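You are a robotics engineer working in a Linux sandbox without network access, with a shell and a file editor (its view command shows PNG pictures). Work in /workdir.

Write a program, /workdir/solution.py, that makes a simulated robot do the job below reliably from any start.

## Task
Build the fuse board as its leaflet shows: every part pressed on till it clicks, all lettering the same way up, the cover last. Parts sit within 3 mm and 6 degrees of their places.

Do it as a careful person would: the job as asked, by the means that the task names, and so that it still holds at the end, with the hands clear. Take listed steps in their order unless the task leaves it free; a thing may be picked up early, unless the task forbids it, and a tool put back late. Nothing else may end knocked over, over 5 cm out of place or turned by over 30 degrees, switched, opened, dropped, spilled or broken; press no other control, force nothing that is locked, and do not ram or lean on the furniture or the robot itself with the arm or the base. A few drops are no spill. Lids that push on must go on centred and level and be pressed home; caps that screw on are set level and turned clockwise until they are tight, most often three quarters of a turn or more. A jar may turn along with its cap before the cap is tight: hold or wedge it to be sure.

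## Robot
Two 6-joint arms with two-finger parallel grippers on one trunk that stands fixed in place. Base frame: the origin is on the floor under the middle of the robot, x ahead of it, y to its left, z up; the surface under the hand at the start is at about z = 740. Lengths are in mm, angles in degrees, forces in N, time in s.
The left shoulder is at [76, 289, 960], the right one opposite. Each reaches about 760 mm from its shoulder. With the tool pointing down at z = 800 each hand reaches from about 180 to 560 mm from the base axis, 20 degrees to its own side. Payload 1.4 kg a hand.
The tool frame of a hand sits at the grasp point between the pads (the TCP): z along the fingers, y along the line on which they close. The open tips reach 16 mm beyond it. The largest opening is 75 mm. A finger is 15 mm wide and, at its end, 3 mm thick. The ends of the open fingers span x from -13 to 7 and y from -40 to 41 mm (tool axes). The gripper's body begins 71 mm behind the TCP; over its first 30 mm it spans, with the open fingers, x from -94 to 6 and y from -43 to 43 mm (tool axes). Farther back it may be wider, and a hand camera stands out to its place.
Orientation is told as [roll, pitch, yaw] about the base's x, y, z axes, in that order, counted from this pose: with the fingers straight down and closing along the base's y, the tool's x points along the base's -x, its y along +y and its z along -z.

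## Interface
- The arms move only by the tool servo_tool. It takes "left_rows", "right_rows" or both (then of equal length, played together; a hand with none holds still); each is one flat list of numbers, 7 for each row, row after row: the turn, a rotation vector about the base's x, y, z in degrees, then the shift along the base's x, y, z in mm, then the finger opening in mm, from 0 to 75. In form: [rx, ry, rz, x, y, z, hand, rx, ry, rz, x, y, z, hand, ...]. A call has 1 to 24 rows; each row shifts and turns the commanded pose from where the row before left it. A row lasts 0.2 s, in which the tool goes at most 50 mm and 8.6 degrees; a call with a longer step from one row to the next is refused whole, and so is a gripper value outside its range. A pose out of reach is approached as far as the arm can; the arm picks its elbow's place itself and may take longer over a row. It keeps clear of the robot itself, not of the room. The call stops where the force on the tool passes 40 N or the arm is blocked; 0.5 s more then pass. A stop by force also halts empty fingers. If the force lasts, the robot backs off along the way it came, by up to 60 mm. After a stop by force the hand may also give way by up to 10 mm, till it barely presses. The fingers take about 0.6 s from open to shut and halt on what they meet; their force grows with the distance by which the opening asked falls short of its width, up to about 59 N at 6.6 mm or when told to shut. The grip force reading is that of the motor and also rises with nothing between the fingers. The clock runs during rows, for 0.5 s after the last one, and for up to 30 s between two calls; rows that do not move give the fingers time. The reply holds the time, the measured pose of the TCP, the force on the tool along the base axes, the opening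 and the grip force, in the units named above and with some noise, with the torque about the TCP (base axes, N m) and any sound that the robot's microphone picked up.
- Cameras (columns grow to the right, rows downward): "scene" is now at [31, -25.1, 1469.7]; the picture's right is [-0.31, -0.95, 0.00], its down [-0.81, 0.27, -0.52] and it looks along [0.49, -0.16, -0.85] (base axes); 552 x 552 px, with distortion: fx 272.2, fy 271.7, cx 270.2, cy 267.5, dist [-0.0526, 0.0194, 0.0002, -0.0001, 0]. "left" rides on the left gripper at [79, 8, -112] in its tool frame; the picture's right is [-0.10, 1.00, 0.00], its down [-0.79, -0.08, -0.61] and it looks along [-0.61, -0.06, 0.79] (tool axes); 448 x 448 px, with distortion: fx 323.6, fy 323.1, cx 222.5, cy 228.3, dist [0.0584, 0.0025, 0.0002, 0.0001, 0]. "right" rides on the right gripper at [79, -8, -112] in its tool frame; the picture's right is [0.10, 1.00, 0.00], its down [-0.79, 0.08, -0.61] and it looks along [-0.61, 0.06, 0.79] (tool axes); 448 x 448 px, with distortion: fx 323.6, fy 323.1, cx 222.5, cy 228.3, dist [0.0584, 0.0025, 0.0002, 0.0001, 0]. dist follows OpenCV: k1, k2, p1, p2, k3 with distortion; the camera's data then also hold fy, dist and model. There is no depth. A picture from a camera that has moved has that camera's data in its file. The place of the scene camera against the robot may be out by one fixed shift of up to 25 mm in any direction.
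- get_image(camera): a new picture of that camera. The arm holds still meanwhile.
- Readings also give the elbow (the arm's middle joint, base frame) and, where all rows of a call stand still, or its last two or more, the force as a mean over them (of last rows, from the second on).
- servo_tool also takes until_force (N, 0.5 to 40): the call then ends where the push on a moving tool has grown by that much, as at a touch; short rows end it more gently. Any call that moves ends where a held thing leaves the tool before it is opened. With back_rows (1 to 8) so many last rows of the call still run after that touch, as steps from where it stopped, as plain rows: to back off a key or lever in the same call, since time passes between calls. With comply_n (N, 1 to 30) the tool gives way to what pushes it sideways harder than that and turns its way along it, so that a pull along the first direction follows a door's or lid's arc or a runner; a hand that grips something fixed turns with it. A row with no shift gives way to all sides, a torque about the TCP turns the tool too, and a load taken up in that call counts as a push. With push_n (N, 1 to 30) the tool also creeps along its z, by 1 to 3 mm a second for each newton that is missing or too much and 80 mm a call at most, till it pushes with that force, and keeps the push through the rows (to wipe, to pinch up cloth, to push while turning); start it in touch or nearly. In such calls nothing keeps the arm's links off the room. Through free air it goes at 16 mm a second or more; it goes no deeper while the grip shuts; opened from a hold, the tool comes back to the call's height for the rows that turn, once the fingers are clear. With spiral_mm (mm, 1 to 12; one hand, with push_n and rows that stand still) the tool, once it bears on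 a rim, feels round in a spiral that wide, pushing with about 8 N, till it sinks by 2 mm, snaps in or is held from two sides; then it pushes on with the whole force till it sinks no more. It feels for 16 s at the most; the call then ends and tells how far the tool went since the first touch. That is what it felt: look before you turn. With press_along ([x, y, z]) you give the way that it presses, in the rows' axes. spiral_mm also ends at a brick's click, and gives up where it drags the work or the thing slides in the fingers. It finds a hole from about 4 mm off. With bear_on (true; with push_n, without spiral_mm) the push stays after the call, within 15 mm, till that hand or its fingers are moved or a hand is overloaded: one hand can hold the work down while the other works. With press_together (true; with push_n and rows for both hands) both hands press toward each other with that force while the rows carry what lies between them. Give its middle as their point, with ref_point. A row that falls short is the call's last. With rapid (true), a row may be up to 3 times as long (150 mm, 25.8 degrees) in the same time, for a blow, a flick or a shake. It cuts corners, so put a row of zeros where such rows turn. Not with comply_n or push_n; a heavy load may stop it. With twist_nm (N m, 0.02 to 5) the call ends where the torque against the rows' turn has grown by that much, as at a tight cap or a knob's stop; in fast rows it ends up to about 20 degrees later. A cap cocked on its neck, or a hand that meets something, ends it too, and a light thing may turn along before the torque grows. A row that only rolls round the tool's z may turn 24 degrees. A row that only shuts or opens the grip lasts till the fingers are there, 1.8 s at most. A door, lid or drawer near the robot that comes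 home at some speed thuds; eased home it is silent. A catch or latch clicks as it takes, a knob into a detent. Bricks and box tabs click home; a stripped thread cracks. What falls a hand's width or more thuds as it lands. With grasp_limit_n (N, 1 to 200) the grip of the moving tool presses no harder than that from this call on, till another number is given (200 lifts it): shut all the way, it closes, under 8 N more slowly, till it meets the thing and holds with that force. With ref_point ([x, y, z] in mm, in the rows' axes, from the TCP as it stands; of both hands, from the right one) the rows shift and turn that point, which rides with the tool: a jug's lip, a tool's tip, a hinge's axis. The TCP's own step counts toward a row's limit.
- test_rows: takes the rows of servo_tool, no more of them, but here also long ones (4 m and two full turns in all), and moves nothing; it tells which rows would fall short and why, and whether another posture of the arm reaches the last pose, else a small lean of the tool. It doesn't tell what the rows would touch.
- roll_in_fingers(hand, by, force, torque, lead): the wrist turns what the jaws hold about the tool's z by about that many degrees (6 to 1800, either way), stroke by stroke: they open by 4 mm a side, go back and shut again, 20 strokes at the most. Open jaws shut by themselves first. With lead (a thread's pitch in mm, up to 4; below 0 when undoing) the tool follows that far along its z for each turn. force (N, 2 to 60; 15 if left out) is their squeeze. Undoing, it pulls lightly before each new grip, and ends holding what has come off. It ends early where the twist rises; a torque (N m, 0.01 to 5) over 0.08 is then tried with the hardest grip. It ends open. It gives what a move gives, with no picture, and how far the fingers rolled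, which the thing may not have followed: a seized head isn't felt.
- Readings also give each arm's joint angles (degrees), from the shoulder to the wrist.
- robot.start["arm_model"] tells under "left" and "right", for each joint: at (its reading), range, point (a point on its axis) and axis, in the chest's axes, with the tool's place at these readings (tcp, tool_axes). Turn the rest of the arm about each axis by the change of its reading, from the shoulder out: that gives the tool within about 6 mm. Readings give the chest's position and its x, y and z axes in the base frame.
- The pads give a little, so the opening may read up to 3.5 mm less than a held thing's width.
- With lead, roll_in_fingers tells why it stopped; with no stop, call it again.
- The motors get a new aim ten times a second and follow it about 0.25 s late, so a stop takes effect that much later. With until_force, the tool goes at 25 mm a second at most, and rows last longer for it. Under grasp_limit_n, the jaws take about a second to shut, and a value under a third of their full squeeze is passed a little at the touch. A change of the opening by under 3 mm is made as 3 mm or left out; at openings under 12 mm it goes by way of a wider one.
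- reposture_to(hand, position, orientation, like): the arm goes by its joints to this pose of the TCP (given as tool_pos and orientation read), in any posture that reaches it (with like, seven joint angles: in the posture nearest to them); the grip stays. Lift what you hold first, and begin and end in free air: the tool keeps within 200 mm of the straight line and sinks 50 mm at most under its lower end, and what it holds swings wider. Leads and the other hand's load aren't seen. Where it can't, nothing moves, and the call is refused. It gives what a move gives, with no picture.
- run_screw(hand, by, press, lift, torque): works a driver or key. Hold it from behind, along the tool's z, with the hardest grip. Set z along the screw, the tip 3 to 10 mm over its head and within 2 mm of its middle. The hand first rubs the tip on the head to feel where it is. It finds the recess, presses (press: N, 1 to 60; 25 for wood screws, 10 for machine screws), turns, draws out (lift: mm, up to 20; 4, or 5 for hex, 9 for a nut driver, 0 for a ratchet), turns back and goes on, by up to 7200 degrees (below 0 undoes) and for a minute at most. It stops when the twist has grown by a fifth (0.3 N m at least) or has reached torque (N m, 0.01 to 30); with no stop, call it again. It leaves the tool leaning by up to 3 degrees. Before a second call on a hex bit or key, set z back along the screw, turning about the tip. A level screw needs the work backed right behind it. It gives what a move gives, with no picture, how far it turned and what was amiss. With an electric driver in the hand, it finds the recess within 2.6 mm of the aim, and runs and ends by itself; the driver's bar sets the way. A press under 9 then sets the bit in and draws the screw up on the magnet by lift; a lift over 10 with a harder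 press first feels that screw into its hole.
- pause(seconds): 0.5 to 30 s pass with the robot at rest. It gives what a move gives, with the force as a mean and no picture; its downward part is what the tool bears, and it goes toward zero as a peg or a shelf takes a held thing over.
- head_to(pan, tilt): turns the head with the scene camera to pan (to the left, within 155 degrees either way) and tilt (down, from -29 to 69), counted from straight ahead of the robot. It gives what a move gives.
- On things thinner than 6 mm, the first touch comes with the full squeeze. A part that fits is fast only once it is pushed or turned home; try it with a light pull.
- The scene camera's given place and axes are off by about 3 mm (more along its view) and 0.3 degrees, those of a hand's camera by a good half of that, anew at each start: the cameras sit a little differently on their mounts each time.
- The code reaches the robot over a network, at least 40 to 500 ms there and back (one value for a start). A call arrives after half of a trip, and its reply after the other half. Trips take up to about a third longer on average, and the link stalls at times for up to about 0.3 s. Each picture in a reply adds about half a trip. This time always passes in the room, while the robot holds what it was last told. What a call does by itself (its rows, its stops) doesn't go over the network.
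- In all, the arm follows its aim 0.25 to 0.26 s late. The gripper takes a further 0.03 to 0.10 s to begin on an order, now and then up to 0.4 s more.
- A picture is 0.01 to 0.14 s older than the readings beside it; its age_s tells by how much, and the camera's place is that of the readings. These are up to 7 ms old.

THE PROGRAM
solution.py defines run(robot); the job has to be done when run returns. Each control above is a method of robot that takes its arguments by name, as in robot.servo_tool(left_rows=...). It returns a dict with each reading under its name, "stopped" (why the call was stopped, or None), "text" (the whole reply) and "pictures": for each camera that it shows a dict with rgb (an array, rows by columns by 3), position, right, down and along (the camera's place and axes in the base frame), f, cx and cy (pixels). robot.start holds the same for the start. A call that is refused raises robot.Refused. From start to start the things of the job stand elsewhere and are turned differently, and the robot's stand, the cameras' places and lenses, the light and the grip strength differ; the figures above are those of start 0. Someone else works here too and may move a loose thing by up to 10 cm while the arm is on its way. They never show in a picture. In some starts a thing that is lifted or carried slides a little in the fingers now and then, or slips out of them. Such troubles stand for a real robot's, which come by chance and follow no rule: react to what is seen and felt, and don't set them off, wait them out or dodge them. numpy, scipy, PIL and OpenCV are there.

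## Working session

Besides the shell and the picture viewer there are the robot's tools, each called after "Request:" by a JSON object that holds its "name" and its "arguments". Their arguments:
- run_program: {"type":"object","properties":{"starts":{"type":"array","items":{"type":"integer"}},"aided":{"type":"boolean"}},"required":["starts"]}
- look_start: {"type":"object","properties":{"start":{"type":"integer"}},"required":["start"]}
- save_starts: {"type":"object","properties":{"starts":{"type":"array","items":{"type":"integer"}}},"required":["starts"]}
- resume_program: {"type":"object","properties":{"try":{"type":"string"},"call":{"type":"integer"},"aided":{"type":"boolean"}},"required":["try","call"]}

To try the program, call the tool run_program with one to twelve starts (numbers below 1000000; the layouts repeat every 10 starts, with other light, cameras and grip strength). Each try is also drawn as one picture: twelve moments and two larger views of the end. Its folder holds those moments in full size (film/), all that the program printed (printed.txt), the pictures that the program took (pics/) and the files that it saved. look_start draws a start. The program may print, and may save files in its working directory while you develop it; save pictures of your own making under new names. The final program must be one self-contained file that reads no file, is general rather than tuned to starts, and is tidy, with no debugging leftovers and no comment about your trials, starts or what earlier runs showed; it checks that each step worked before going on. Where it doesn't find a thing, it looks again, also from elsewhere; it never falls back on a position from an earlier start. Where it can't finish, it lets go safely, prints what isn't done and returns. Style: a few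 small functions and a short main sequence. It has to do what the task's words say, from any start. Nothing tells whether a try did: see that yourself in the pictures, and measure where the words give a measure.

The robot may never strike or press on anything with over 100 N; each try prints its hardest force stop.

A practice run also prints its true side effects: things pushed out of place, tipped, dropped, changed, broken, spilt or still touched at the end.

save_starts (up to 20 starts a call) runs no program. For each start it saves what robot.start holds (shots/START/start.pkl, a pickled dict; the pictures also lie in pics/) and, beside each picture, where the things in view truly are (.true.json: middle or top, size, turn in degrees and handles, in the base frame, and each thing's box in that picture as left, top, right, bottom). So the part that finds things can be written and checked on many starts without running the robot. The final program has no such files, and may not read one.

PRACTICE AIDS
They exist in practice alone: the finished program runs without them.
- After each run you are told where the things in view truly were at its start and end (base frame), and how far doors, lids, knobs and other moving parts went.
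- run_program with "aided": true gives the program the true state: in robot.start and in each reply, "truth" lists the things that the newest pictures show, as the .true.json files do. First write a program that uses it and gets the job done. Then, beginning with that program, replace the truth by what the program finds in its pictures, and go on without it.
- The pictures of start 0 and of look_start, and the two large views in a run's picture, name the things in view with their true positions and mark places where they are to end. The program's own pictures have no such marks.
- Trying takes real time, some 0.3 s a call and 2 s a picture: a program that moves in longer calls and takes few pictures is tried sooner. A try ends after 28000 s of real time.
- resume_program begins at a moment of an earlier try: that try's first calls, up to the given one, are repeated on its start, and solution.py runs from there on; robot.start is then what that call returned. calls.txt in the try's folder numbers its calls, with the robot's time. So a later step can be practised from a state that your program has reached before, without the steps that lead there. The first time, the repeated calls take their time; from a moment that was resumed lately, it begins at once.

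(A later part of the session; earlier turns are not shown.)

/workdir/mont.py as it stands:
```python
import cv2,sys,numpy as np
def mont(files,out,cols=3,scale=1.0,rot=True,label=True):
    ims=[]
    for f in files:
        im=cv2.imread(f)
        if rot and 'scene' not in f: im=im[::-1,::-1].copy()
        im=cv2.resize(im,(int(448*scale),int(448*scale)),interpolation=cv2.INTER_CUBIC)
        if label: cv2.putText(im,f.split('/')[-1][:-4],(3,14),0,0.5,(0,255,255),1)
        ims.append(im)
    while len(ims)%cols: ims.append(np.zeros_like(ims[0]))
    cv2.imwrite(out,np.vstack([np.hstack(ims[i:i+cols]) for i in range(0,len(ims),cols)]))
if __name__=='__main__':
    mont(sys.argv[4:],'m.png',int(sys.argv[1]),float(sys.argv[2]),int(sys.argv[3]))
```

```bash
cd /workdir && mkdir -p lib && cat > lib/kin.py <<'EOF'
import numpy as np
from scipy.spatial.transform import Rotation as Rot
R0=np.diag([-1.,1,-1])
def rot(v): return Rot.from_rotvec(v,degrees=True).as_matrix()
def rotvec(R): return Rot.from_matrix(R).as_rotvec(degrees=True)
def pose(p=(0,0,0),R=np.eye(3)):
    T=np.eye(4);T[:3,:3]=R;T[:3,3]=p;return T
def rpy(r,p,y): return Rot.from_euler('xyz',[r,p,y],degrees=True).as_matrix()@R0
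def torpy(R): return Rot.from_matrix(R@R0).as_euler('xyz',degrees=True)
inv=np.linalg.inv
LO=np.array([-148,-88,2,-88,2,-118.]);HI=np.array([173,118,175,88,178,118.])
SG={'left':np.array([-1,1,1,1,-1,-1.]),'right':np.ones(6)}
MID=np.array([0,0,90,90,90,0.])
BASE={'left':np.array([60,300,960.]),'right':np.array([60,-300,960.])}
def frames(side,q):
    a=(np.array(q)-MID)*SG[side]
    ax=[(0,0,1),(0,1,0),(0,1,0),(0,1,0),(-1,0,0),(0,0,-1)]
    of=[BASE[side],(20,0,0),(0,0,264),(245,0,60),(0,0,-74),(0,0,0)]
    T=np.eye(4);out=[]
    for i in range(6):
        T=T@pose(of[i],rot(np.array(ax[i])*a[i]));out.append((T[:3,3],T[:3,:3]@np.array(ax[i])*SG[side][i]))
    return T@pose((-44,0,-166.3),R0),out
def fk(side,q): return frames(side,q)[0]
def jac(side,q):
    T,o=frames(side,q)
    return np.array([np.r_[np.cross(a,T[:3,3]-p),a] for p,a in o]).T
def ik(side,T):
    R=T[:3,:3];W=T[:3,3]-R@(44,0,166.3)-BASE[side]
    a1=np.degrees(np.arctan2(W[1],W[0]))
    M=rot((0,0,-a1))@R@R0
    ph,a5,a6=Rot.from_matrix(M).as_euler('YXZ',degrees=True)
    r=np.hypot(W[0],W[1])-20+74*np.sin(np.radians(ph));z=W[2]+74*np.cos(np.radians(ph))
    l2=np.hypot(245,60);d=np.hypot(r,z)
    c=(d*d-264**2-l2**2)/(2*264*l2)
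    if abs(c)>1:return None
    e=np.arccos(c)
    a2=np.degrees(np.arctan2(r,z)-np.arctan2(l2*np.sin(e),264+l2*c))
    a3=np.degrees(e-np.arctan2(245,60))
    return MID+SG[side]*np.array([a1,a2,a3,ph-a2-a3,-a5,-a6])
def margin(side,T):
    q=ik(side,T)
    return -99 if q is None else min((q-LO).min(),(HI-q).min(),q[2]-14)
def q6(r,side): return np.delete(np.array(r[side+'_joint angles']),2)
def readT(r,side): return pose(r[side+'_tool_pos'],rpy(*r[side+'_orientation']))
EOF
cat > lib/arm0.py <<'EOF'
import numpy as np,pickle
from kin import *
LOG=[]
class Arm:
    def __init__(s,robot,side):
        s.r=robot;s.side=side;s.last=robot.start
        s.T=readT(robot.start,side);s.w=robot.start[side+'_width'];s.w=min(75,s.w)
    def path(s,Ts,w=None,tag='',**kw):
        if w is not None:s.w=w
        rows=[]
        for T in Ts:
            rows.append(list(rotvec(T[:3,:3]@s.T[:3,:3].T))+list(T[:3,3]-s.T[:3,3])+[s.w]);s.T=T
        for i in range(0,len(rows),24):
            r=s.r.servo_tool(**{s.side+'_rows':[float(v) for row in rows[i:i+24] for v in row]},**kw)
        s.last=r
        LOG.append(dict(tag=tag,side=s.side,cmd=s.T.copy(),r={k:v for k,v in r.items() if k!='pictures'}))
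        return r
    def goq(s,q,w=None,speed=1,still=0,**kw):
        q0=ik(s.side,s.T)
        n=1
        while True:
            Ts=[fk(s.side,q0+(q-q0)*k/n) for k in range(n+1)]
            if all(np.linalg.norm(b[:3,3]-a[:3,3])<40*speed and np.linalg.norm(rotvec(b[:3,:3]@a[:3,:3].T))<8*speed for a,b in zip(Ts,Ts[1:])):break
            n+=1
        return s.path(Ts[1:]+[Ts[-1]]*still,w,**kw)
    def go(s,T,w=None,**kw):
        if margin(s.side,T)<1: print('unreachable',T[:3,3],torpy(T[:3,:3]),ik(s.side,T));return None
        return s.goq(ik(s.side,T),w,**kw)
    def line(s,T,w=None,step=20,turn=6,still=0,**kw):
        dp=T[:3,3]-s.T[:3,3];dr=rotvec(T[:3,:3]@s.T[:3,:3].T)
        n=int(max(1,np.ceil(np.linalg.norm(dp)/step),np.ceil(np.linalg.norm(dr)/turn)))
        return s.path([pose(s.T[:3,3]+dp*k/n,rot(dr*k/n)@s.T[:3,:3]) for k in range(1,n+1)]+[T]*still,w,**kw)
    def pic(s,cam=None,tag=''):
        cam=cam or s.side
        r=s.r.get_image(camera=cam)
        LOG.append(dict(tag=tag,side=s.side,cam=cam,pic=r['pictures'][cam],r=LOG[-1]['r'] if LOG else None,truth=r.get('truth'),cmd=s.T.copy()))
        return r
def save(name='log.pkl'): pickle.dump(LOG,open(name,'wb'))
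EOF
cat > t.py <<'EOF'
import sys;sys.path.insert(0,'lib')
from kin import *
import pickle
np.set_printoptions(precision=2,suppress=True,linewidth=150)
for s in range(4):
    d=pickle.load(open(f'shots/{s}/start.pkl','rb'))
    for side in('left','right'):
        q=q6(d,side);print(q,ik(side,readT(d,side))-q,fk(side,q)[:3,3]-d[side+'_tool_pos'])
q=np.array([20,30,70,40,60,50.])
for side in('left','right'):print(ik(side,fk(side,q)))
# reach for vertical tool
for z in (760,810,850,900):
  for roll in (0,60,90,110):
    rs=[r for r in range(100,700,5) if margin('right',pose((60+r,-300,z),rpy(0,0,roll)))>2]
    print(z,roll,rs[0],rs[-1])
for z in (760,810,860):
 for r in (200,250,300,350,400,450,500,550,600,650):
  ps=[p for p in range(-90,60) if margin('right',pose((60+r,-300,z),rpy(0,p,0)))>2]
  print(z,r,ps[0],ps[-1])
EOF
python3 t.py
cat > solution.py <<'EOF'
import sys;sys.path.insert(0,'/workdir/lib')
from arm0 import *
def run(robot):
    L=Arm(robot,'left');R=Arm(robot,'right')
    L.go(pose([250,420,1000],rpy(0,0,30)))
    rng=np.random.default_rng(0)
    for P in (pose([420,-130,900],rpy(0,0,0)),pose([480,-100,880],rpy(0,0,90))):
        R.go(P,tag='big')
        for k in range(3): R.path([R.T]*5,tag='wait')
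        q=ik('right',P)
        for j in range(6):
            for st in [.5]*6+[-.5]*12+[.5]*6:
                q=q.copy();q[j]+=st
                R.goq(q,tag='j%d'%j)
    save()
EOF
```

```text
[34.6 21.1 84.7 73.3 89.1 33.8] [0.01 0.   0.02 0.04 0.01 0.01] [ 0.22 -0.14  0.08]
[ 6.8 12.9 96.  70.5 88.9  6.3] [-0.01 -0.   -0.07  0.05  0.06  0.09] [-0.14  0.18 -0.28]
[-18.3   7.5 103.6  70.7  91.  -17.4] [-0.03  0.02 -0.05  0.02 -0.02 -0.02] [-0.12 -0.15 -0.09]
[ 8.1  2.7 96.9 79.8 90.1  7.4] [ 0.03 -0.06  0.1  -0.03 -0.02  0.03] [ 0.32 -0.15  0.15]
[35.6 23.9 81.3 73.9 90.3 35. ] [ 0.01 -0.05  0.04 -0.   -0.03 -0.09] [ 0.24 -0.03 -0.14]
[27.8 10.3 86.5 82.9 89.5 27.1] [ 0.02 -0.02  0.03 -0.08  0.01  0.02] [-0.13 -0.15  0.09]
[-20.6   7.  103.6  70.8  90.9 -19.8] [ 0.03 -0.    0.03 -0.06  0.02  0.03] [-0.12  0.04  0.13]
[ 7.3  2.2 92.6 84.2 89.7  7. ] [-0.01  0.12  0.01  0.02  0.   -0.01] [-0.01  0.06  0.5 ]
[20. 30. 70. 40. 60. 50.]
[20. 30. 70. 40. 60. 50.]
760 0 100 490
760 60 100 510
760 90 100 530
760 110 115 545
810 0 100 480
810 60 100 500
810 90 100 525
810 110 100 540
850 0 100 470
850 60 100 490
850 90 100 515
850 110 100 530
900 0 100 445
900 60 100 470
900 90 100 490
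900 110 100 505
760 200 -32 59
760 250 -44 50
760 300 -58 40
760 350 -63 30
760 400 -68 20
760 450 -73 9
760 500 -78 -3
760 550 -84 -15
760 600 -90 -26
760 650 -90 -39
810 200 -38 56
810 250 -47 45
810 300 -60 35
810 350 -69 26
810 400 -73 17
810 450 -77 7
810 500 -82 -4
810 550 -88 -16
810 600 -90 -28
810 650 -90 -40
860 200 -49 47
860 250 -55 38
860 300 -64 29
860 350 -76 21
860 400 -79 12
860 450 -83 3
860 500 -87 -7
860 550 -90 -19
860 600 -90 -30
860 650 -90 -42
```

Request:
{"name": "run_program", "arguments": {"starts": [0]}}

```text
start 0: the program ran to its end; ended at 315 s after 297 calls; force stops 0; side effects: none; picture: runs/004_start0/film.png
truly, at the start (base frame, mm): fuse board back middle [454.0, -106.0, 752.0], turned 174.0 degrees; blue neutral bar middle [355.0, -254.0, 746.0], turned 179.0 degrees; green earth bar middle [474.0, -263.0, 746.0], turned -151.0 degrees; main isolator middle [581.0, -471.0, 758.0], turned -115.0 degrees; fault current breaker middle [586.0, -358.0, 758.0], turned 96.0 degrees; yellow lever breaker middle [358.0, 87.0, 778.0], turned -67.0 degrees; blue lever breaker middle [517.0, 88.0, 778.0], turned -87.0 degrees; black lever breaker middle [508.0, 35.0, 778.0], turned -103.0 degrees; black lever breaker middle [382.0, 20.0, 778.0], turned -101.0 degrees; green lever breaker middle [594.0, 204.0, 778.0], turned -80.0 degrees; green lever breaker middle [441.0, 187.0, 778.0], turned -61.0 degrees; fuse board cover middle [370.0, -433.0, 771.0], turned -88.0 degrees; screw foot middle [405.0, 330.0, 766.0], turned -90.0 degrees; screw foot middle [485.0, 330.0, 766.0], turned -90.0 degrees; thick pine block middle [445.0, 370.0, 753.0], turned -90.0 degrees; screw foot middle [405.0, 410.0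, 766.0], turned -90.0 degrees
truly, at the end (base frame, mm): fuse board back middle [454.0, -106.0, 752.0], turned 174.0 degrees; blue neutral bar middle [355.0, -254.0, 746.0], turned 179.0 degrees; main isolator middle [581.0, -471.0, 758.0], turned -115.0 degrees; yellow lever breaker middle [358.0, 87.0, 778.0], turned -67.0 degrees; blue lever breaker middle [517.0, 88.0, 778.0], turned -87.0 degrees; black lever breaker middle [508.0, 35.0, 778.0], turned -103.0 degrees; black lever breaker middle [382.0, 20.0, 778.0], turned -101.0 degrees; green lever breaker middle [594.0, 204.0, 778.0], turned -80.0 degrees; green lever breaker middle [441.0, 187.0, 778.0], turned -61.0 degrees; fuse board cover middle [370.0, -433.0, 771.0], turned -88.0 degrees; screw foot middle [405.0, 410.0, 766.0], turned -90.0 degrees; screw foot middle [405.0, 330.0, 766.0], turned -90.0 degrees; fuse board leaflet middle [753.0, -192.0, 873.0], turned -92.0 degrees; thick pine block middle [445.0, 370.0, 753.0], turned -90.0 degrees; screw foot middle [485.0, 410.0, 766.0], turned -90.0 degrees; screw foot middle [485.0, 330.0, 766.0], turned -90.0 degrees
```

```bash
cd /workdir; ls runs/004_start0; python3 -c "import matplotlib; print(matplotlib.__version__)"; cat > t.py <<'EOF'
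import sys;sys.path.insert(0,'lib')
from kin import *
import pickle
np.set_printoptions(precision=2,suppress=True,linewidth=170)
L=pickle.load(open('runs/004_start0/log.pkl','rb'))
for e in L[1:]:
    if e['tag'] in('big','wait'):
        r=e['r'];q=q6(r,'right');qc=ik('right',e['cmd'])
        J=jac('right',q);tau=J.T@np.r_[np.array(r['right_ft_force'])/1000,r['right_wrist_torque']]
        print(e['tag'],r['time'],'cmd-q',qc-q,'tau',tau,readT(r,'right')[:3,3]-e['cmd'][:3,3])
for blk in (L[5:149],L[153:]):
  for j in range(6):
    es=[e for e in blk if e['tag']=='j%d'%j]
    qc=np.array([ik('right',e['cmd']) for e in es]);q=np.array([ik('right',readT(e['r'],'right')) for e in es])
    tau=np.array([jac('right',q6(e['r'],'right')).T@np.r_[np.array(e['r']['right_ft_force'])/1000,e['r']['right_wrist_torque']] for e in es])
    print('j',j);print(' cmd',qc[:,j]-qc[-1,j]);print(' q  ',q[:,j]-qc[-1,j]);print(' tau',tau[:,j])
EOF
python3 t.py
```

```text
calls.txt
film
film.png
log.pkl
pics
printed.txt
solution.py
big 4.7 cmd-q [ 0.02  1.5  -1.68 -0.52  1.    1.32] tau [-0.01  1.23  2.78  2.11  0.08 -0.24] [-8.8 -1.9  4.2]
wait 6.5 cmd-q [-0.08  1.4  -1.38 -0.52  0.8   0.52] tau [ 0.21  1.22  2.87  2.23 -0.02 -0.23] [-7.6 -1.1  4.7]
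wait 8.4 cmd-q [-0.08  1.4  -1.38 -0.52  0.8   0.52] tau [ 0.3   1.09  2.69  2.1  -0.06 -0.21] [-7.4 -1.   4.8]
wait 10.3 cmd-q [-0.08  1.4  -1.28 -0.52  0.8   0.52] tau [-0.1   1.29  2.85  2.14  0.13 -0.25] [-7.2 -0.9  4.8]
big 161.6 cmd-q [ 0.35  1.59 -1.28  1.09  0.8  -2.05] tau [-0.62  1.77  3.48  3.06 -0.1   0.58] [-0.1 -0.2  6. ]
wait 163.4 cmd-q [ 0.35  1.59 -1.28  1.19  0.8  -0.75] tau [-0.42  1.31  2.95  2.73 -0.14  0.53] [1.  0.3 6.1]
wait 165.2 cmd-q [ 0.35  1.59 -1.28  1.09  0.8  -0.75] tau [-0.77  1.56  3.08  2.72 -0.01  0.51] [1.1 0.5 6.1]
wait 167.0 cmd-q [ 0.35  1.49 -1.18  1.09  0.8  -0.75] tau [-0.63  1.62  3.01  2.58 -0.06  0.49] [1.1 0.6 6.1]
j 0
 cmd [ 0.5  1.   1.5  2.   2.5  3.   2.5  2.   1.5  1.   0.5  0.  -0.5 -1.  -1.5 -2.  -2.5 -3.  -2.5 -2.  -1.5 -1.  -0.5  0. ]
 q   [ 0.18  0.63  1.06  1.51  2.03  2.57  2.48  2.28  1.97  1.33  0.84  0.39 -0.09 -0.53 -1.04 -1.56 -2.08 -2.63 -2.49 -2.29 -1.88 -1.35 -0.85 -0.41]
 tau [ 0.07  0.08 -0.29 -0.01  0.06  0.25  0.05  0.2   0.61  0.36  0.32  0.48  0.6   0.49  0.08  0.79  0.28  0.43 -0.04  0.39 -0.37 -0.44 -0.39 -0.17]
j 1
 cmd [ 0.5  1.   1.5  2.   2.5  3.   2.5  2.   1.5  1.   0.5  0.  -0.5 -1.  -1.5 -2.  -2.5 -3.  -2.5 -2.  -1.5 -1.  -0.5  0. ]
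 q   [-1.03 -0.89 -0.2   0.24  0.66  1.34  1.33  1.33  1.25  1.24  1.29  1.18  1.16  1.2   0.81  0.37 -0.16 -0.8  -0.88 -0.87 -0.85 -0.76 -0.84 -0.68]
 tau [ 0.66 -0.1  -0.02  0.53 -0.09 -0.25  0.56  0.9   0.57 -0.65  0.96  0.41  0.51  0.92  0.25  0.82  0.75  1.03  0.11  0.39  0.49  1.12  0.47 -0.22]
j 2
 cmd [ 0.5  1.   1.5  2.   2.5  3.   2.5  2.   1.5  1.   0.5  0.  -0.5 -1.  -1.5 -2.  -2.5 -3.  -2.5 -2.  -1.5 -1.  -0.5  0. ]
 q   [ 0.44  0.46  1.05  1.72  2.15  2.49  2.48  2.38  2.5   1.49  1.43  1.33  0.79  0.28 -0.3  -0.42 -1.48 -1.61 -1.61 -1.61 -1.57 -1.5  -0.52 -0.49]
 tau [-0.32 -0.94 -0.42 -1.41 -1.36 -1.42  1.72  1.35  1.29  1.79  2.52  1.97  2.3   2.47  2.45  2.33  2.48  1.26  1.37  0.63  0.76 -1.56 -1.22 -1.69]
j 3
 cmd [ 0.5  1.   1.5  2.   2.5  3.   2.5  2.   1.5  1.   0.5  0.  -0.5 -1.  -1.5 -2.  -2.5 -3.  -2.5 -2.  -1.5 -1.  -0.5  0. ]
 q   [ 0.44  0.51  0.5   0.8   1.09  1.59  1.71  1.56  1.75  1.57  1.42  1.43  0.97  0.44 -0.36 -0.97 -1.27 -1.84 -1.94 -1.92 -1.94 -1.87 -1.87 -1.25]
 tau [-0.56  0.19 -1.09 -0.51 -0.43 -0.34  0.   -0.03  0.78  0.13  0.22  0.8   0.69  0.22 -0.16 -0.47  0.43  0.16 -0.38 -0.25 -0.33  0.24 -0.98 -0.26]
j 4
 cmd [ 0.5  1.   1.5  2.   2.5  3.   2.5  2.   1.5  1.   0.5  0.  -0.5 -1.  -1.5 -2.  -2.5 -3.  -2.5 -2.  -1.5 -1.  -0.5  0. ]
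 q   [-0.43 -0.24  0.2   0.74  1.28  1.82  1.91  1.78  1.69  1.65  1.56  1.3   0.57  0.22 -0.41 -0.67 -1.4  -2.06 -2.06 -2.06 -1.97 -1.79 -1.66 -1.21]
 tau [ 0.03 -0.01 -0.1  -0.06 -0.07 -0.08 -0.15  0.02  0.08  0.23  0.14  0.18  0.05  0.17  0.07  0.17  0.12  0.16  0.05  0.1   0.04 -0.02 -0.12 -0.24]
j 5
 cmd [ 0.5  1.   1.5  2.   2.5  3.   2.5  2.   1.5  1.   0.5  0.  -0.5 -1.  -1.5 -2.  -2.5 -3.  -2.5 -2.  -1.5 -1.  -0.5  0. ]
 q   [-0.33 -0.1   0.56  0.88  1.77  2.14  2.19  2.09  2.05  1.84  1.27  1.04  0.29  0.07 -0.66 -1.33 -1.66 -2.42 -2.48 -2.38 -2.43 -1.95 -1.72 -1.07]
 tau [-0.01 -0.13 -0.09 -0.11 -0.07 -0.13 -0.16 -0.15  0.06  0.02 -0.01  0.02  0.1   0.02  0.04  0.03  0.03  0.13 -0.03 -0.03 -0.05 -0.08 -0.09 -0.03]
j 0
 cmd [ 0.5  1.   1.5  2.   2.5  3.   2.5  2.   1.5  1.   0.5  0.  -0.5 -1.  -1.5 -2.  -2.5 -3.  -2.5 -2.  -1.5 -1.  -0.5  0. ]
 q   [-0.01  0.44  0.91  1.43  1.98  2.53  2.4   2.21  1.98  1.27  0.9   0.28 -0.16 -0.63 -1.15 -1.66 -2.12 -2.69 -2.53 -2.4  -1.94 -1.47 -0.93 -0.4 ]
 tau [-0.52 -0.56 -1.01 -0.49 -0.62 -0.65 -0.58 -0.28 -0.18 -0.21 -0.54 -0.33 -0.1  -0.    0.04 -0.22  0.03 -0.01  0.01 -0.31 -0.95 -1.41 -0.94 -0.35]
j 1
 cmd [ 0.5  1.   1.5  2.   2.5  3.   2.5  2.   1.5  1.   0.5  0.  -0.5 -1.  -1.5 -2.  -2.5 -3.  -2.5 -2.  -1.5 -1.  -0.5  0. ]
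 q   [-1.24 -1.11 -0.23 -0.31  0.72  0.98  1.27  1.13  1.17  1.2   1.07  1.15  0.95  0.98  1.    0.64 -0.03 -0.53 -0.5  -0.49 -0.49 -0.48 -0.41 -0.43]
 tau [-0.33 -0.    0.65 -0.16  0.44  0.18  0.42 -0.05  0.59  0.92 -0.31  0.67 -0.33  0.26  0.29  0.46  0.5   0.36 -0.82 -0.52 -0.04  0.32 -0.03 -0.2 ]
j 2
 cmd [ 0.5  1.   1.5  2.   2.5  3.   2.5  2.   1.5  1.   0.5  0.  -0.5 -1.  -1.5 -2.  -2.5 -3.  -2.5 -2.  -1.5 -1.  -0.5  0. ]
 q   [ 0.03  0.75  1.53  1.43  2.7   2.82  2.75  2.35  2.41  1.81  1.61  1.44  0.34 -0.37 -0.35 -0.58 -1.56 -1.68 -1.65 -1.51 -1.45 -1.25 -1.33  0.  ]
 tau [ 1.41 -1.41 -0.94 -0.72 -1.63 -0.81 -0.44  2.08  3.43  3.19  3.08  2.57  2.67  2.84  1.72  2.14  2.83  2.62  1.74  1.85  0.36 -1.31  0.07  0.44]
j 3
 cmd [ 0.5  1.   1.5  2.   2.5  3.   2.5  2.   1.5  1.   0.5  0.  -0.5 -1.  -1.5 -2.  -2.5 -3.  -2.5 -2.  -1.5 -1.  -0.5  0. ]
 q   [-0.12 -0.09  0.97  0.8   1.61  1.47  1.76  1.74  1.67  1.49  1.45  0.76  0.74  0.06 -0.91 -0.94 -1.55 -1.69 -1.96 -1.96 -2.   -2.04 -1.95 -1.23]
 tau [ 0.52 -0.08  1.22 -0.15  0.81 -0.72  0.67  1.12  0.07  0.11  0.44 -0.12  1.62  0.31 -0.46  1.12  0.59  0.92  0.76  0.83  0.47  0.12  0.26  0.33]
j 4
 cmd [ 0.5  1.   1.5  2.   2.5  3.   2.5  2.   1.5  1.   0.5  0.  -0.5 -1.  -1.5 -2.  -2.5 -3.  -2.5 -2.  -1.5 -1.  -0.5  0. ]
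 q   [-0.47 -0.16  0.25  0.85  1.21  1.74  1.88  1.88  1.88  1.74  1.38  1.3   0.71  0.13 -0.31 -0.81 -1.26 -1.75 -1.84 -1.62 -1.62 -1.53 -1.48 -1.17]
 tau [-0.04 -0.06 -0.12 -0.25 -0.29 -0.11 -0.15  0.01  0.03 -0.05  0.26  0.04  0.04  0.19  0.22 -0.01 -0.05  0.15 -0.05  0.09  0.09 -0.27 -0.07 -0.12]
j 5
 cmd [ 0.5  1.   1.5  2.   2.5  3.   2.5  2.   1.5  1.   0.5  0.  -0.5 -1.  -1.5 -2.  -2.5 -3.  -2.5 -2.  -1.5 -1.  -0.5  0. ]
 q   [ 0.21  0.29  0.52  1.23  1.55  1.82  1.94  1.93  1.84  1.71  1.39  0.68  0.36 -0.3  -0.69 -1.32 -1.58 -2.27 -2.36 -2.36 -2.22 -2.06 -1.39 -0.97]
 tau [-0.06  0.06 -0.02  0.12  0.2   0.    0.02  0.19  0.22  0.21  0.26  0.19  0.19  0.24  0.18  0.14  0.11  0.19  0.12  0.17  0.02 -0.02  0.04  0.04]Traceback (most recent call last):
  File "<string>", line 1, in <module>
    import matplotlib; print(matplotlib.__version__)
    ^^^^^^^^^^^^^^^^^
ModuleNotFoundError: No module named 'matplotlib'
```

```bash
cd /workdir && cat > solution.py <<'EOF'
import sys;sys.path.insert(0,'/workdir/lib')
from arm0 import *
def view(A,target,at,roll,pitch,tag):
    R=rpy(0,pitch,roll)
    T=pose(np.array(target)-R@np.array(at),R)
    if margin(A.side,T)<2: print('skip',tag,at,roll,pitch,T[:3,3]);return
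    if T[2,3]<850 or A.T[2,3]<850:
        U=A.T.copy();U[2,3]=max(U[2,3],880)
        if margin(A.side,U)>2:A.go(U)
        U=T.copy();U[2,3]=max(U[2,3],880)
        if margin(A.side,U)>2:A.go(U)
    A.go(T,still=2);A.pic(tag=tag)
def run(robot):
    L=Arm(robot,'left');R=Arm(robot,'right')
    tr={t['name']:t for t in robot.start['truth']}
    L.go(pose([250,420,1000],rpy(0,0,30)))
    R.go(pose([250,-420,1000],rpy(0,0,-30)))
    robot.head_to(pan=-15,tilt=58);R.pic('scene')
    b=np.array(tr['fuse board back']['centre'],float)
    for roll in (-80,-30,20,70,120):
        for at in ((-20,0,230),(0,0,130)):
            view(R,b,at,roll,0,'back')
    for roll in (-70,0,90):
        view(R,b,(-10,0,120),roll,-20,'back')
    for n in ('blue neutral bar','green earth bar','fault current breaker','main isolator'):
        for roll in (-90,0,90):
            view(R,tr[n]['centre'],(15,0,75),roll,0,n)
    for roll in (-110,-50,0,60):
        view(R,np.array(tr['fuse board cover']['centre'])+(0,0,30),(-20,0,190),roll,0,'cover')
    R.go(pose([250,-420,1000],rpy(0,0,-30)))
    for roll in (-130,-90,-30,20,60):
        view(L,tr['yellow lever breaker']['centre'],(15,0,95),roll,0,'yellow')
    view(L,tr['yellow lever breaker']['centre'],(0,0,100),-30,-25,'yellow')
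    save()
EOF
```

```text
(no output)
```

Request:
{"name": "run_program", "arguments": {"starts": [4], "aided": true}}

```text
start 4: the program ran to its end; ended at 169 s after 94 calls; force stops 0; side effects: none; picture: runs/005_start4/film.png
truly, at the start (base frame, mm): fuse board back middle [369.0, -137.0, 752.0], turned -93.0 degrees; blue neutral bar middle [230.0, 25.0, 746.0], turned -180.0 degrees; green earth bar middle [481.0, -299.0, 746.0], turned -58.0 degrees; main isolator middle [476.0, -404.0, 758.0], turned -93.0 degrees; fault current breaker middle [518.0, -143.0, 758.0], turned 12.0 degrees; yellow lever breaker middle [274.0, 121.0, 778.0], turned -91.0 degrees; blue lever breaker middle [494.0, 99.0, 778.0], turned -89.0 degrees; black lever breaker middle [480.0, 58.0, 778.0], turned -79.0 degrees; black lever breaker middle [352.0, 43.0, 778.0], turned -53.0 degrees; green lever breaker middle [467.0, 153.0, 778.0], turned -66.0 degrees; green lever breaker middle [345.0, 186.0, 778.0], turned -91.0 degrees; fuse board cover middle [301.0, -424.0, 771.0], turned -82.0 degrees; screw foot middle [305.0, 410.0, 766.0], turned -90.0 degrees; screw foot middle [305.0, 330.0, 766.0], turned -90.0 degrees; screw foot middle [385.0, 410.0, 766.0], turned -90.0 degrees; thick pine block middle [345.0, 370.0, 753.0], turned -90.0 degrees
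truly, at the end (base frame, mm): fuse board back middle [369.0, -137.0, 752.0], turned -93.0 degrees; blue neutral bar middle [230.0, 25.0, 746.0], turned -180.0 degrees; green earth bar middle [481.0, -299.0, 746.0], turned -58.0 degrees; main isolator middle [476.0, -404.0, 758.0], turned -93.0 degrees; fault current breaker middle [518.0, -143.0, 758.0], turned 12.0 degrees; yellow lever breaker middle [274.0, 121.0, 778.0], turned -91.0 degrees; blue lever breaker middle [494.0, 99.0, 778.0], turned -89.0 degrees; black lever breaker middle [480.0, 58.0, 778.0], turned -79.0 degrees; black lever breaker middle [352.0, 43.0, 778.0], turned -53.0 degrees; green lever breaker middle [467.0, 153.0, 778.0], turned -66.0 degrees; green lever breaker middle [345.0, 186.0, 778.0], turned -91.0 degrees; fuse board cover middle [301.0, -424.0, 771.0], turned -82.0 degrees; screw foot middle [385.0, 330.0, 766.0], turned -90.0 degrees; leg socket middle [480.0, 317.0, 759.0], turned -93.0 degrees; leg socket middle [490.0, 410.0, 759.0], turned -71.0 degrees
skip blue neutral bar (15, 0, 75) -90 0 [230.  10. 821.]
skip fault current breaker (15, 0, 75) 0 0 [ 533. -143.  833.]
```

```bash
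cd /workdir && P=runs/005_start4/pics; ls $P/*.png | wc -l; F=($(ls $P/*_right.png | tail -n +2)); python3 mont.py 4 1 1 ${F[@]:0:13}; cp m.png m2.png;  G=($(ls $P/*_left.png | tail -n +2)); python3 mont.py 4 1 1 ${F[@]:13} ${G[@]}
```

```text
37
```

View /workdir/m2.png

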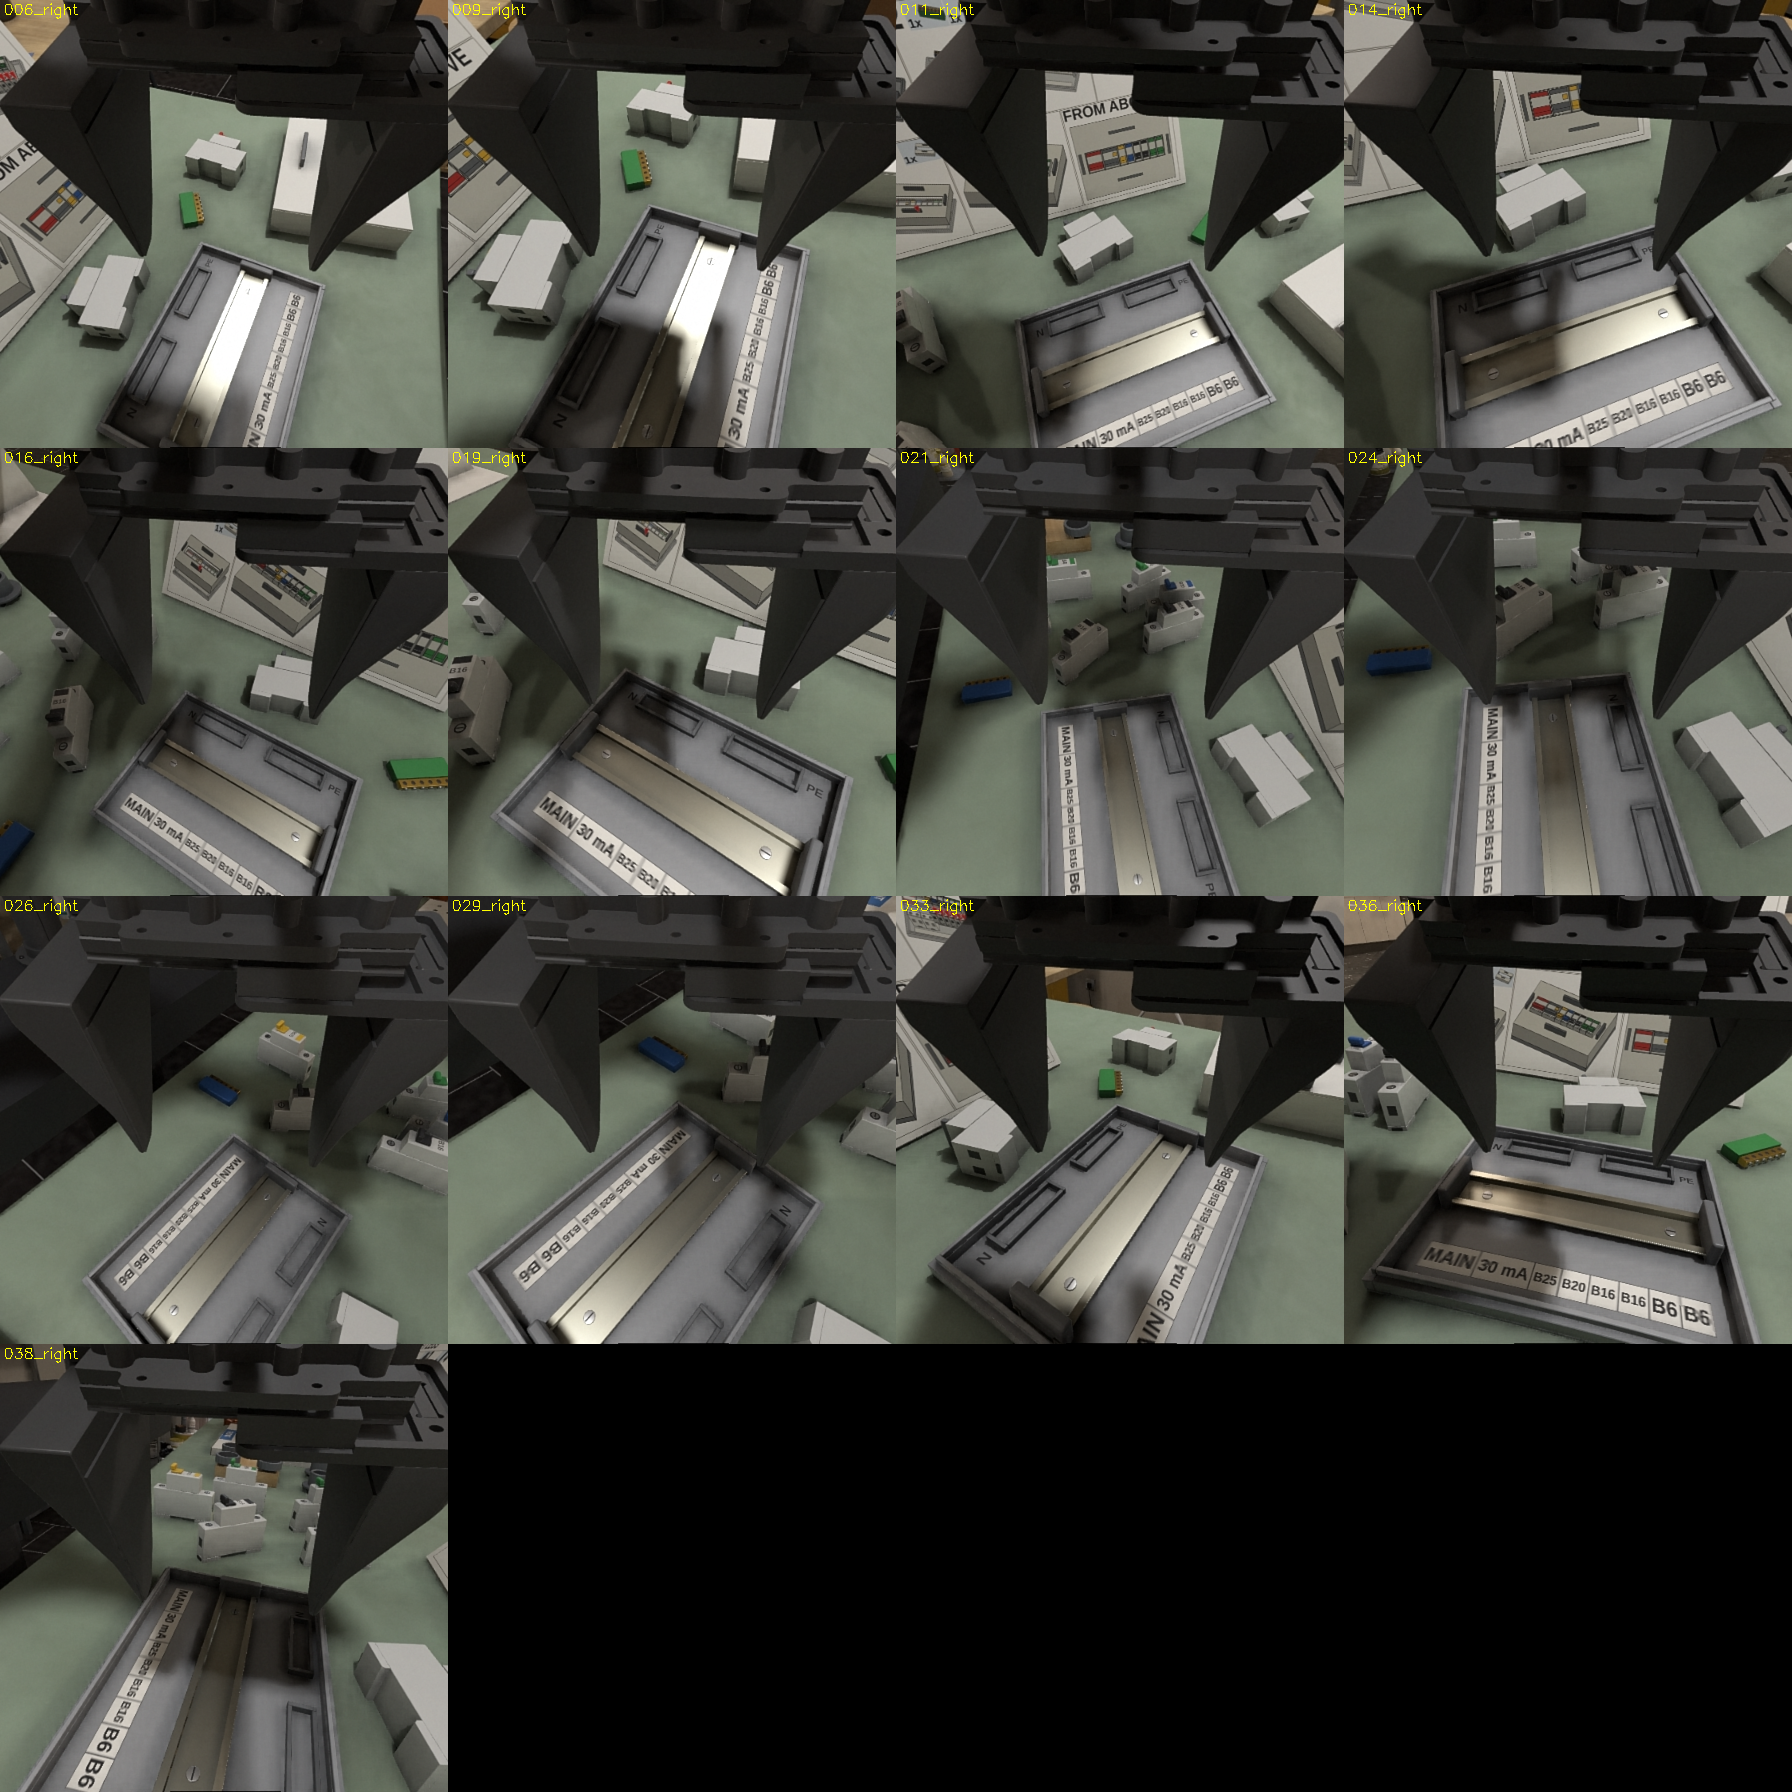

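View /workdir/m.png

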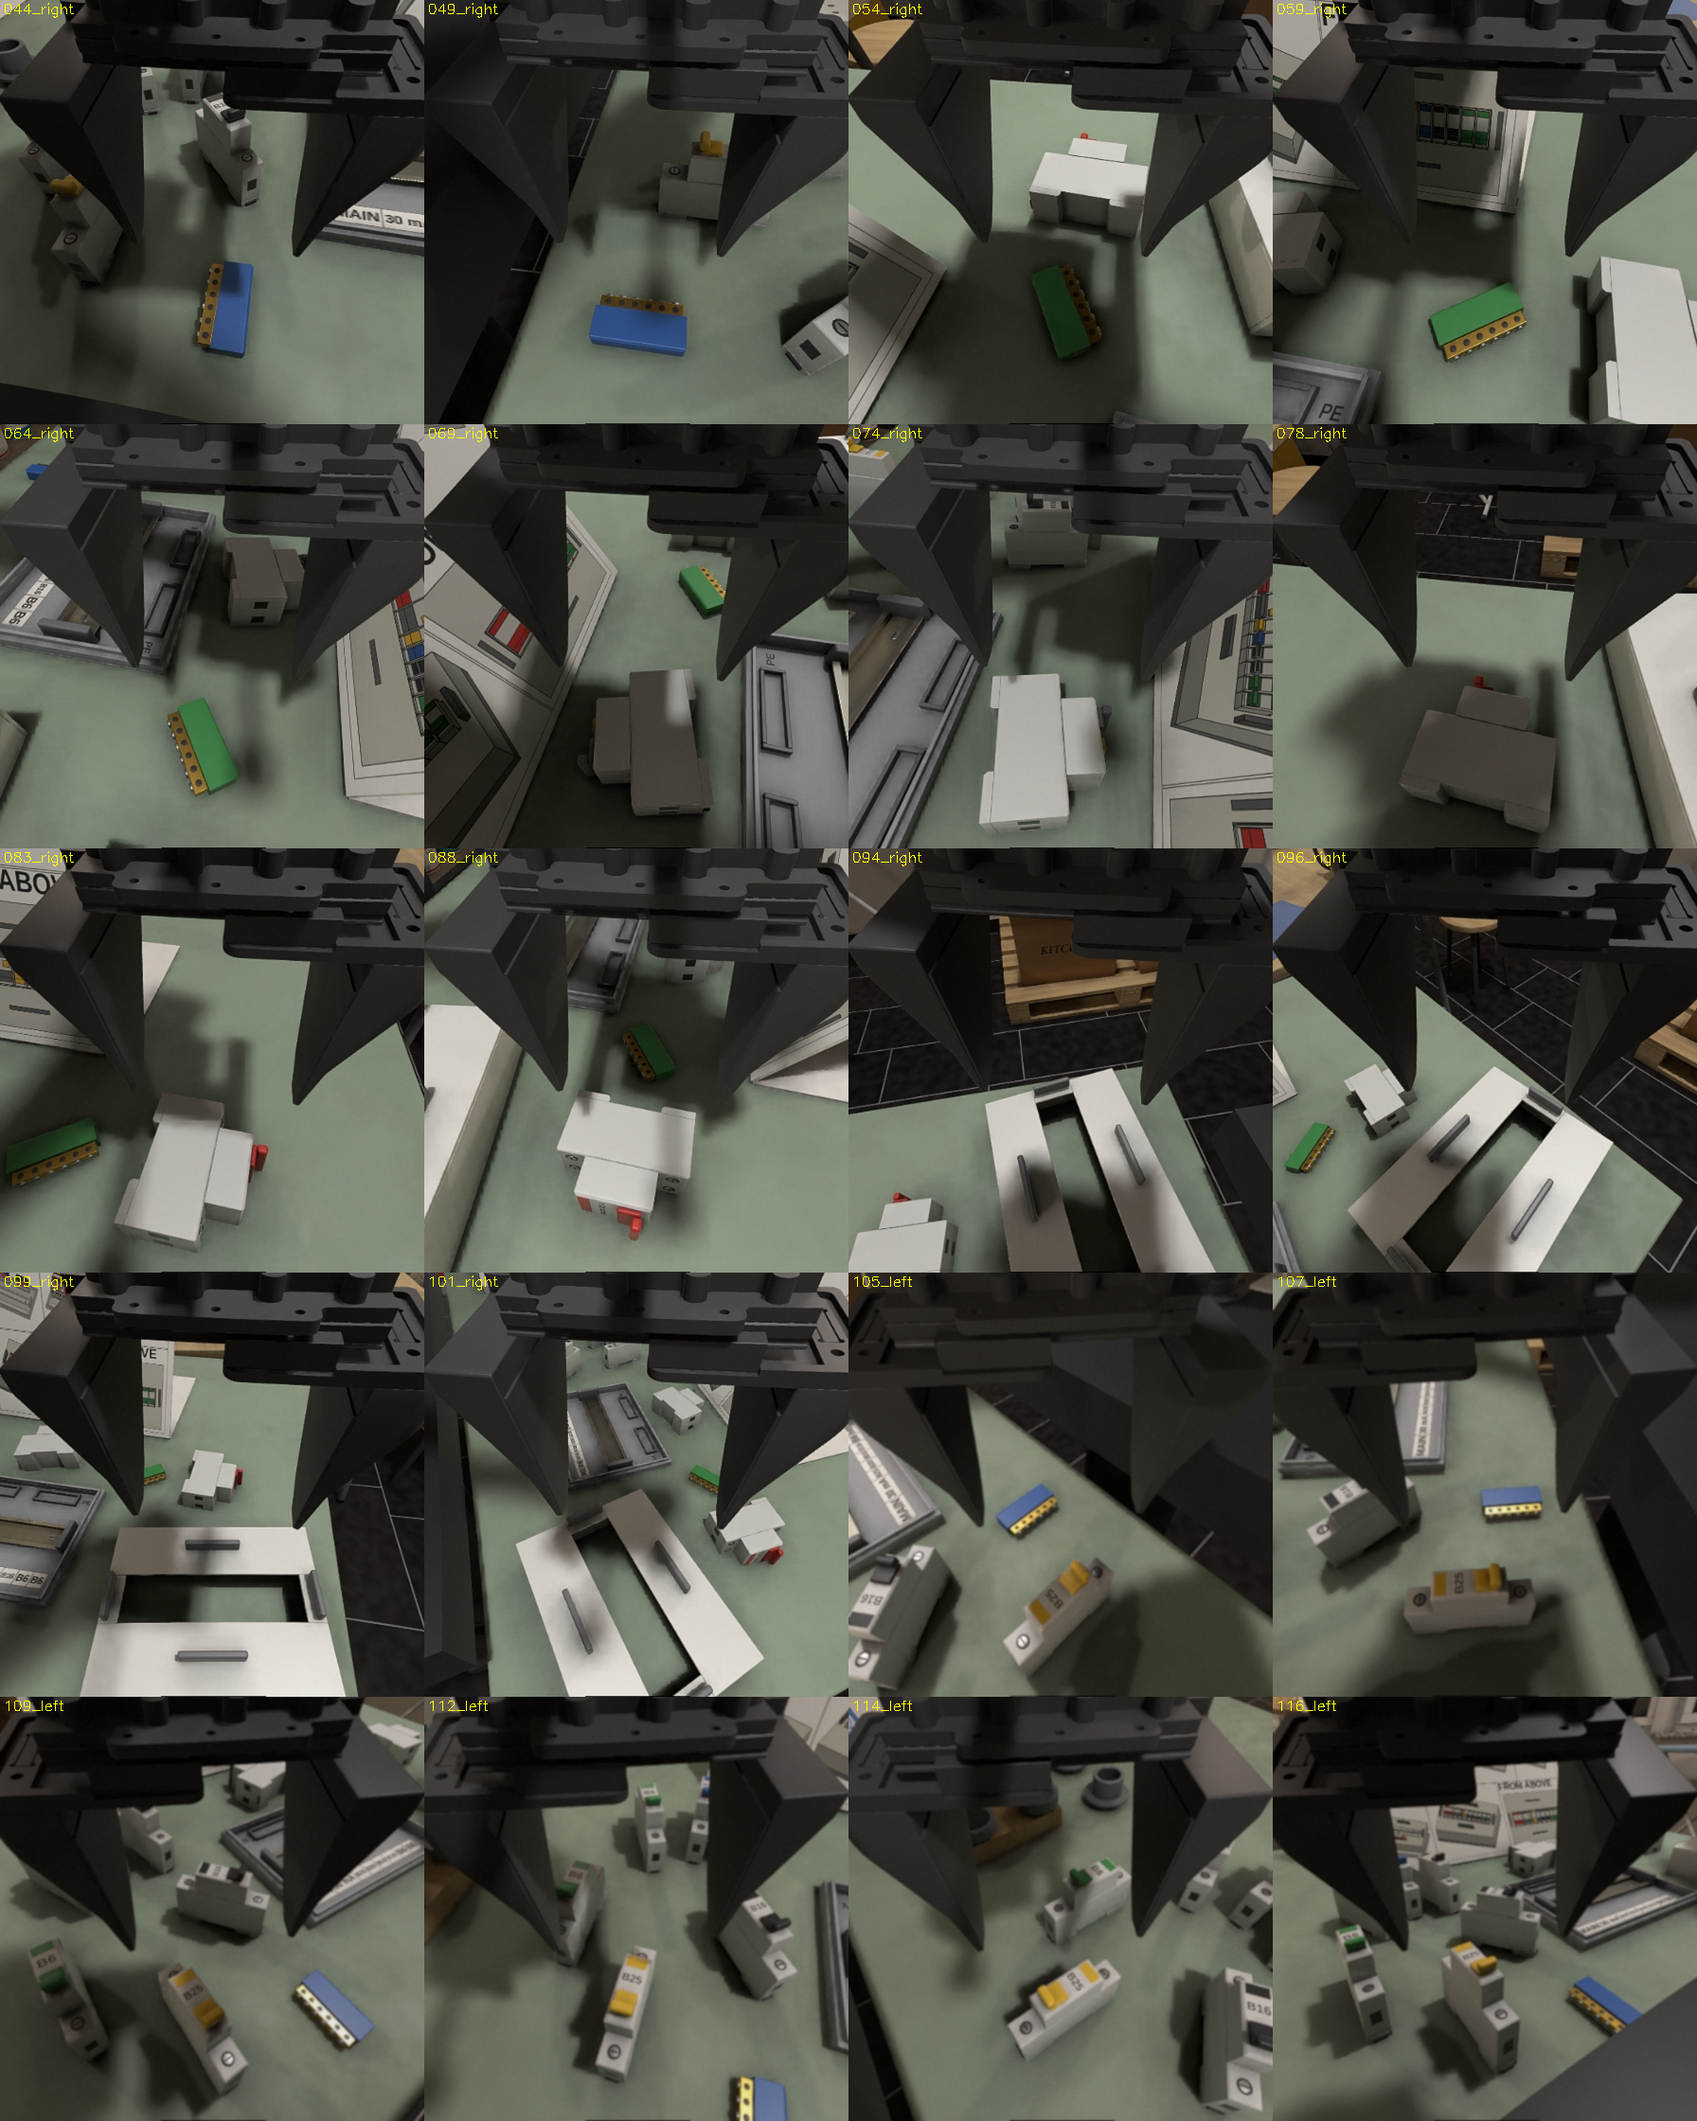

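```bash
cd /workdir && cat > crop.py <<'EOF'
import cv2,sys,numpy as np
# usage: crop.py scale cols file x0 y0 w h [file x0 y0 w h ...]  (coords in the upright picture)
k=float(sys.argv[1]);cols=int(sys.argv[2]);a=sys.argv[3:];ims=[]
for i in range(0,len(a),5):
    im=cv2.imread(a[i]); 
    if 'scene' not in a[i]: im=im[::-1,::-1]
    x,y,w,h=map(int,a[i+1:i+5]);im=im[y:y+h,x:x+w].astype(float)
    im=(255*(im/np.percentile(im,99.7)).clip(0,1)**0.8).astype(np.uint8)
    ims.append(cv2.resize(im,None,fx=k,fy=k,interpolation=cv2.INTER_CUBIC))
H=max(i.shape[0] for i in ims);W=max(i.shape[1] for i in ims)
ims=[cv2.copyMakeBorder(i,0,H-i.shape[0],0,W-i.shape[1],0) for i in ims]
while len(ims)%cols: ims.append(np.zeros_like(ims[0]))
cv2.imwrite('m.png',np.vstack([np.hstack(ims[i:i+cols]) for i in range(0,len(ims),cols)]))
EOF
P=runs/005_start4/pics; python3 crop.py 3.5 1 $P/036_right.png 0 215 448 233 $P/019_right.png 0 215 448 233
```

```text
(no output)
```

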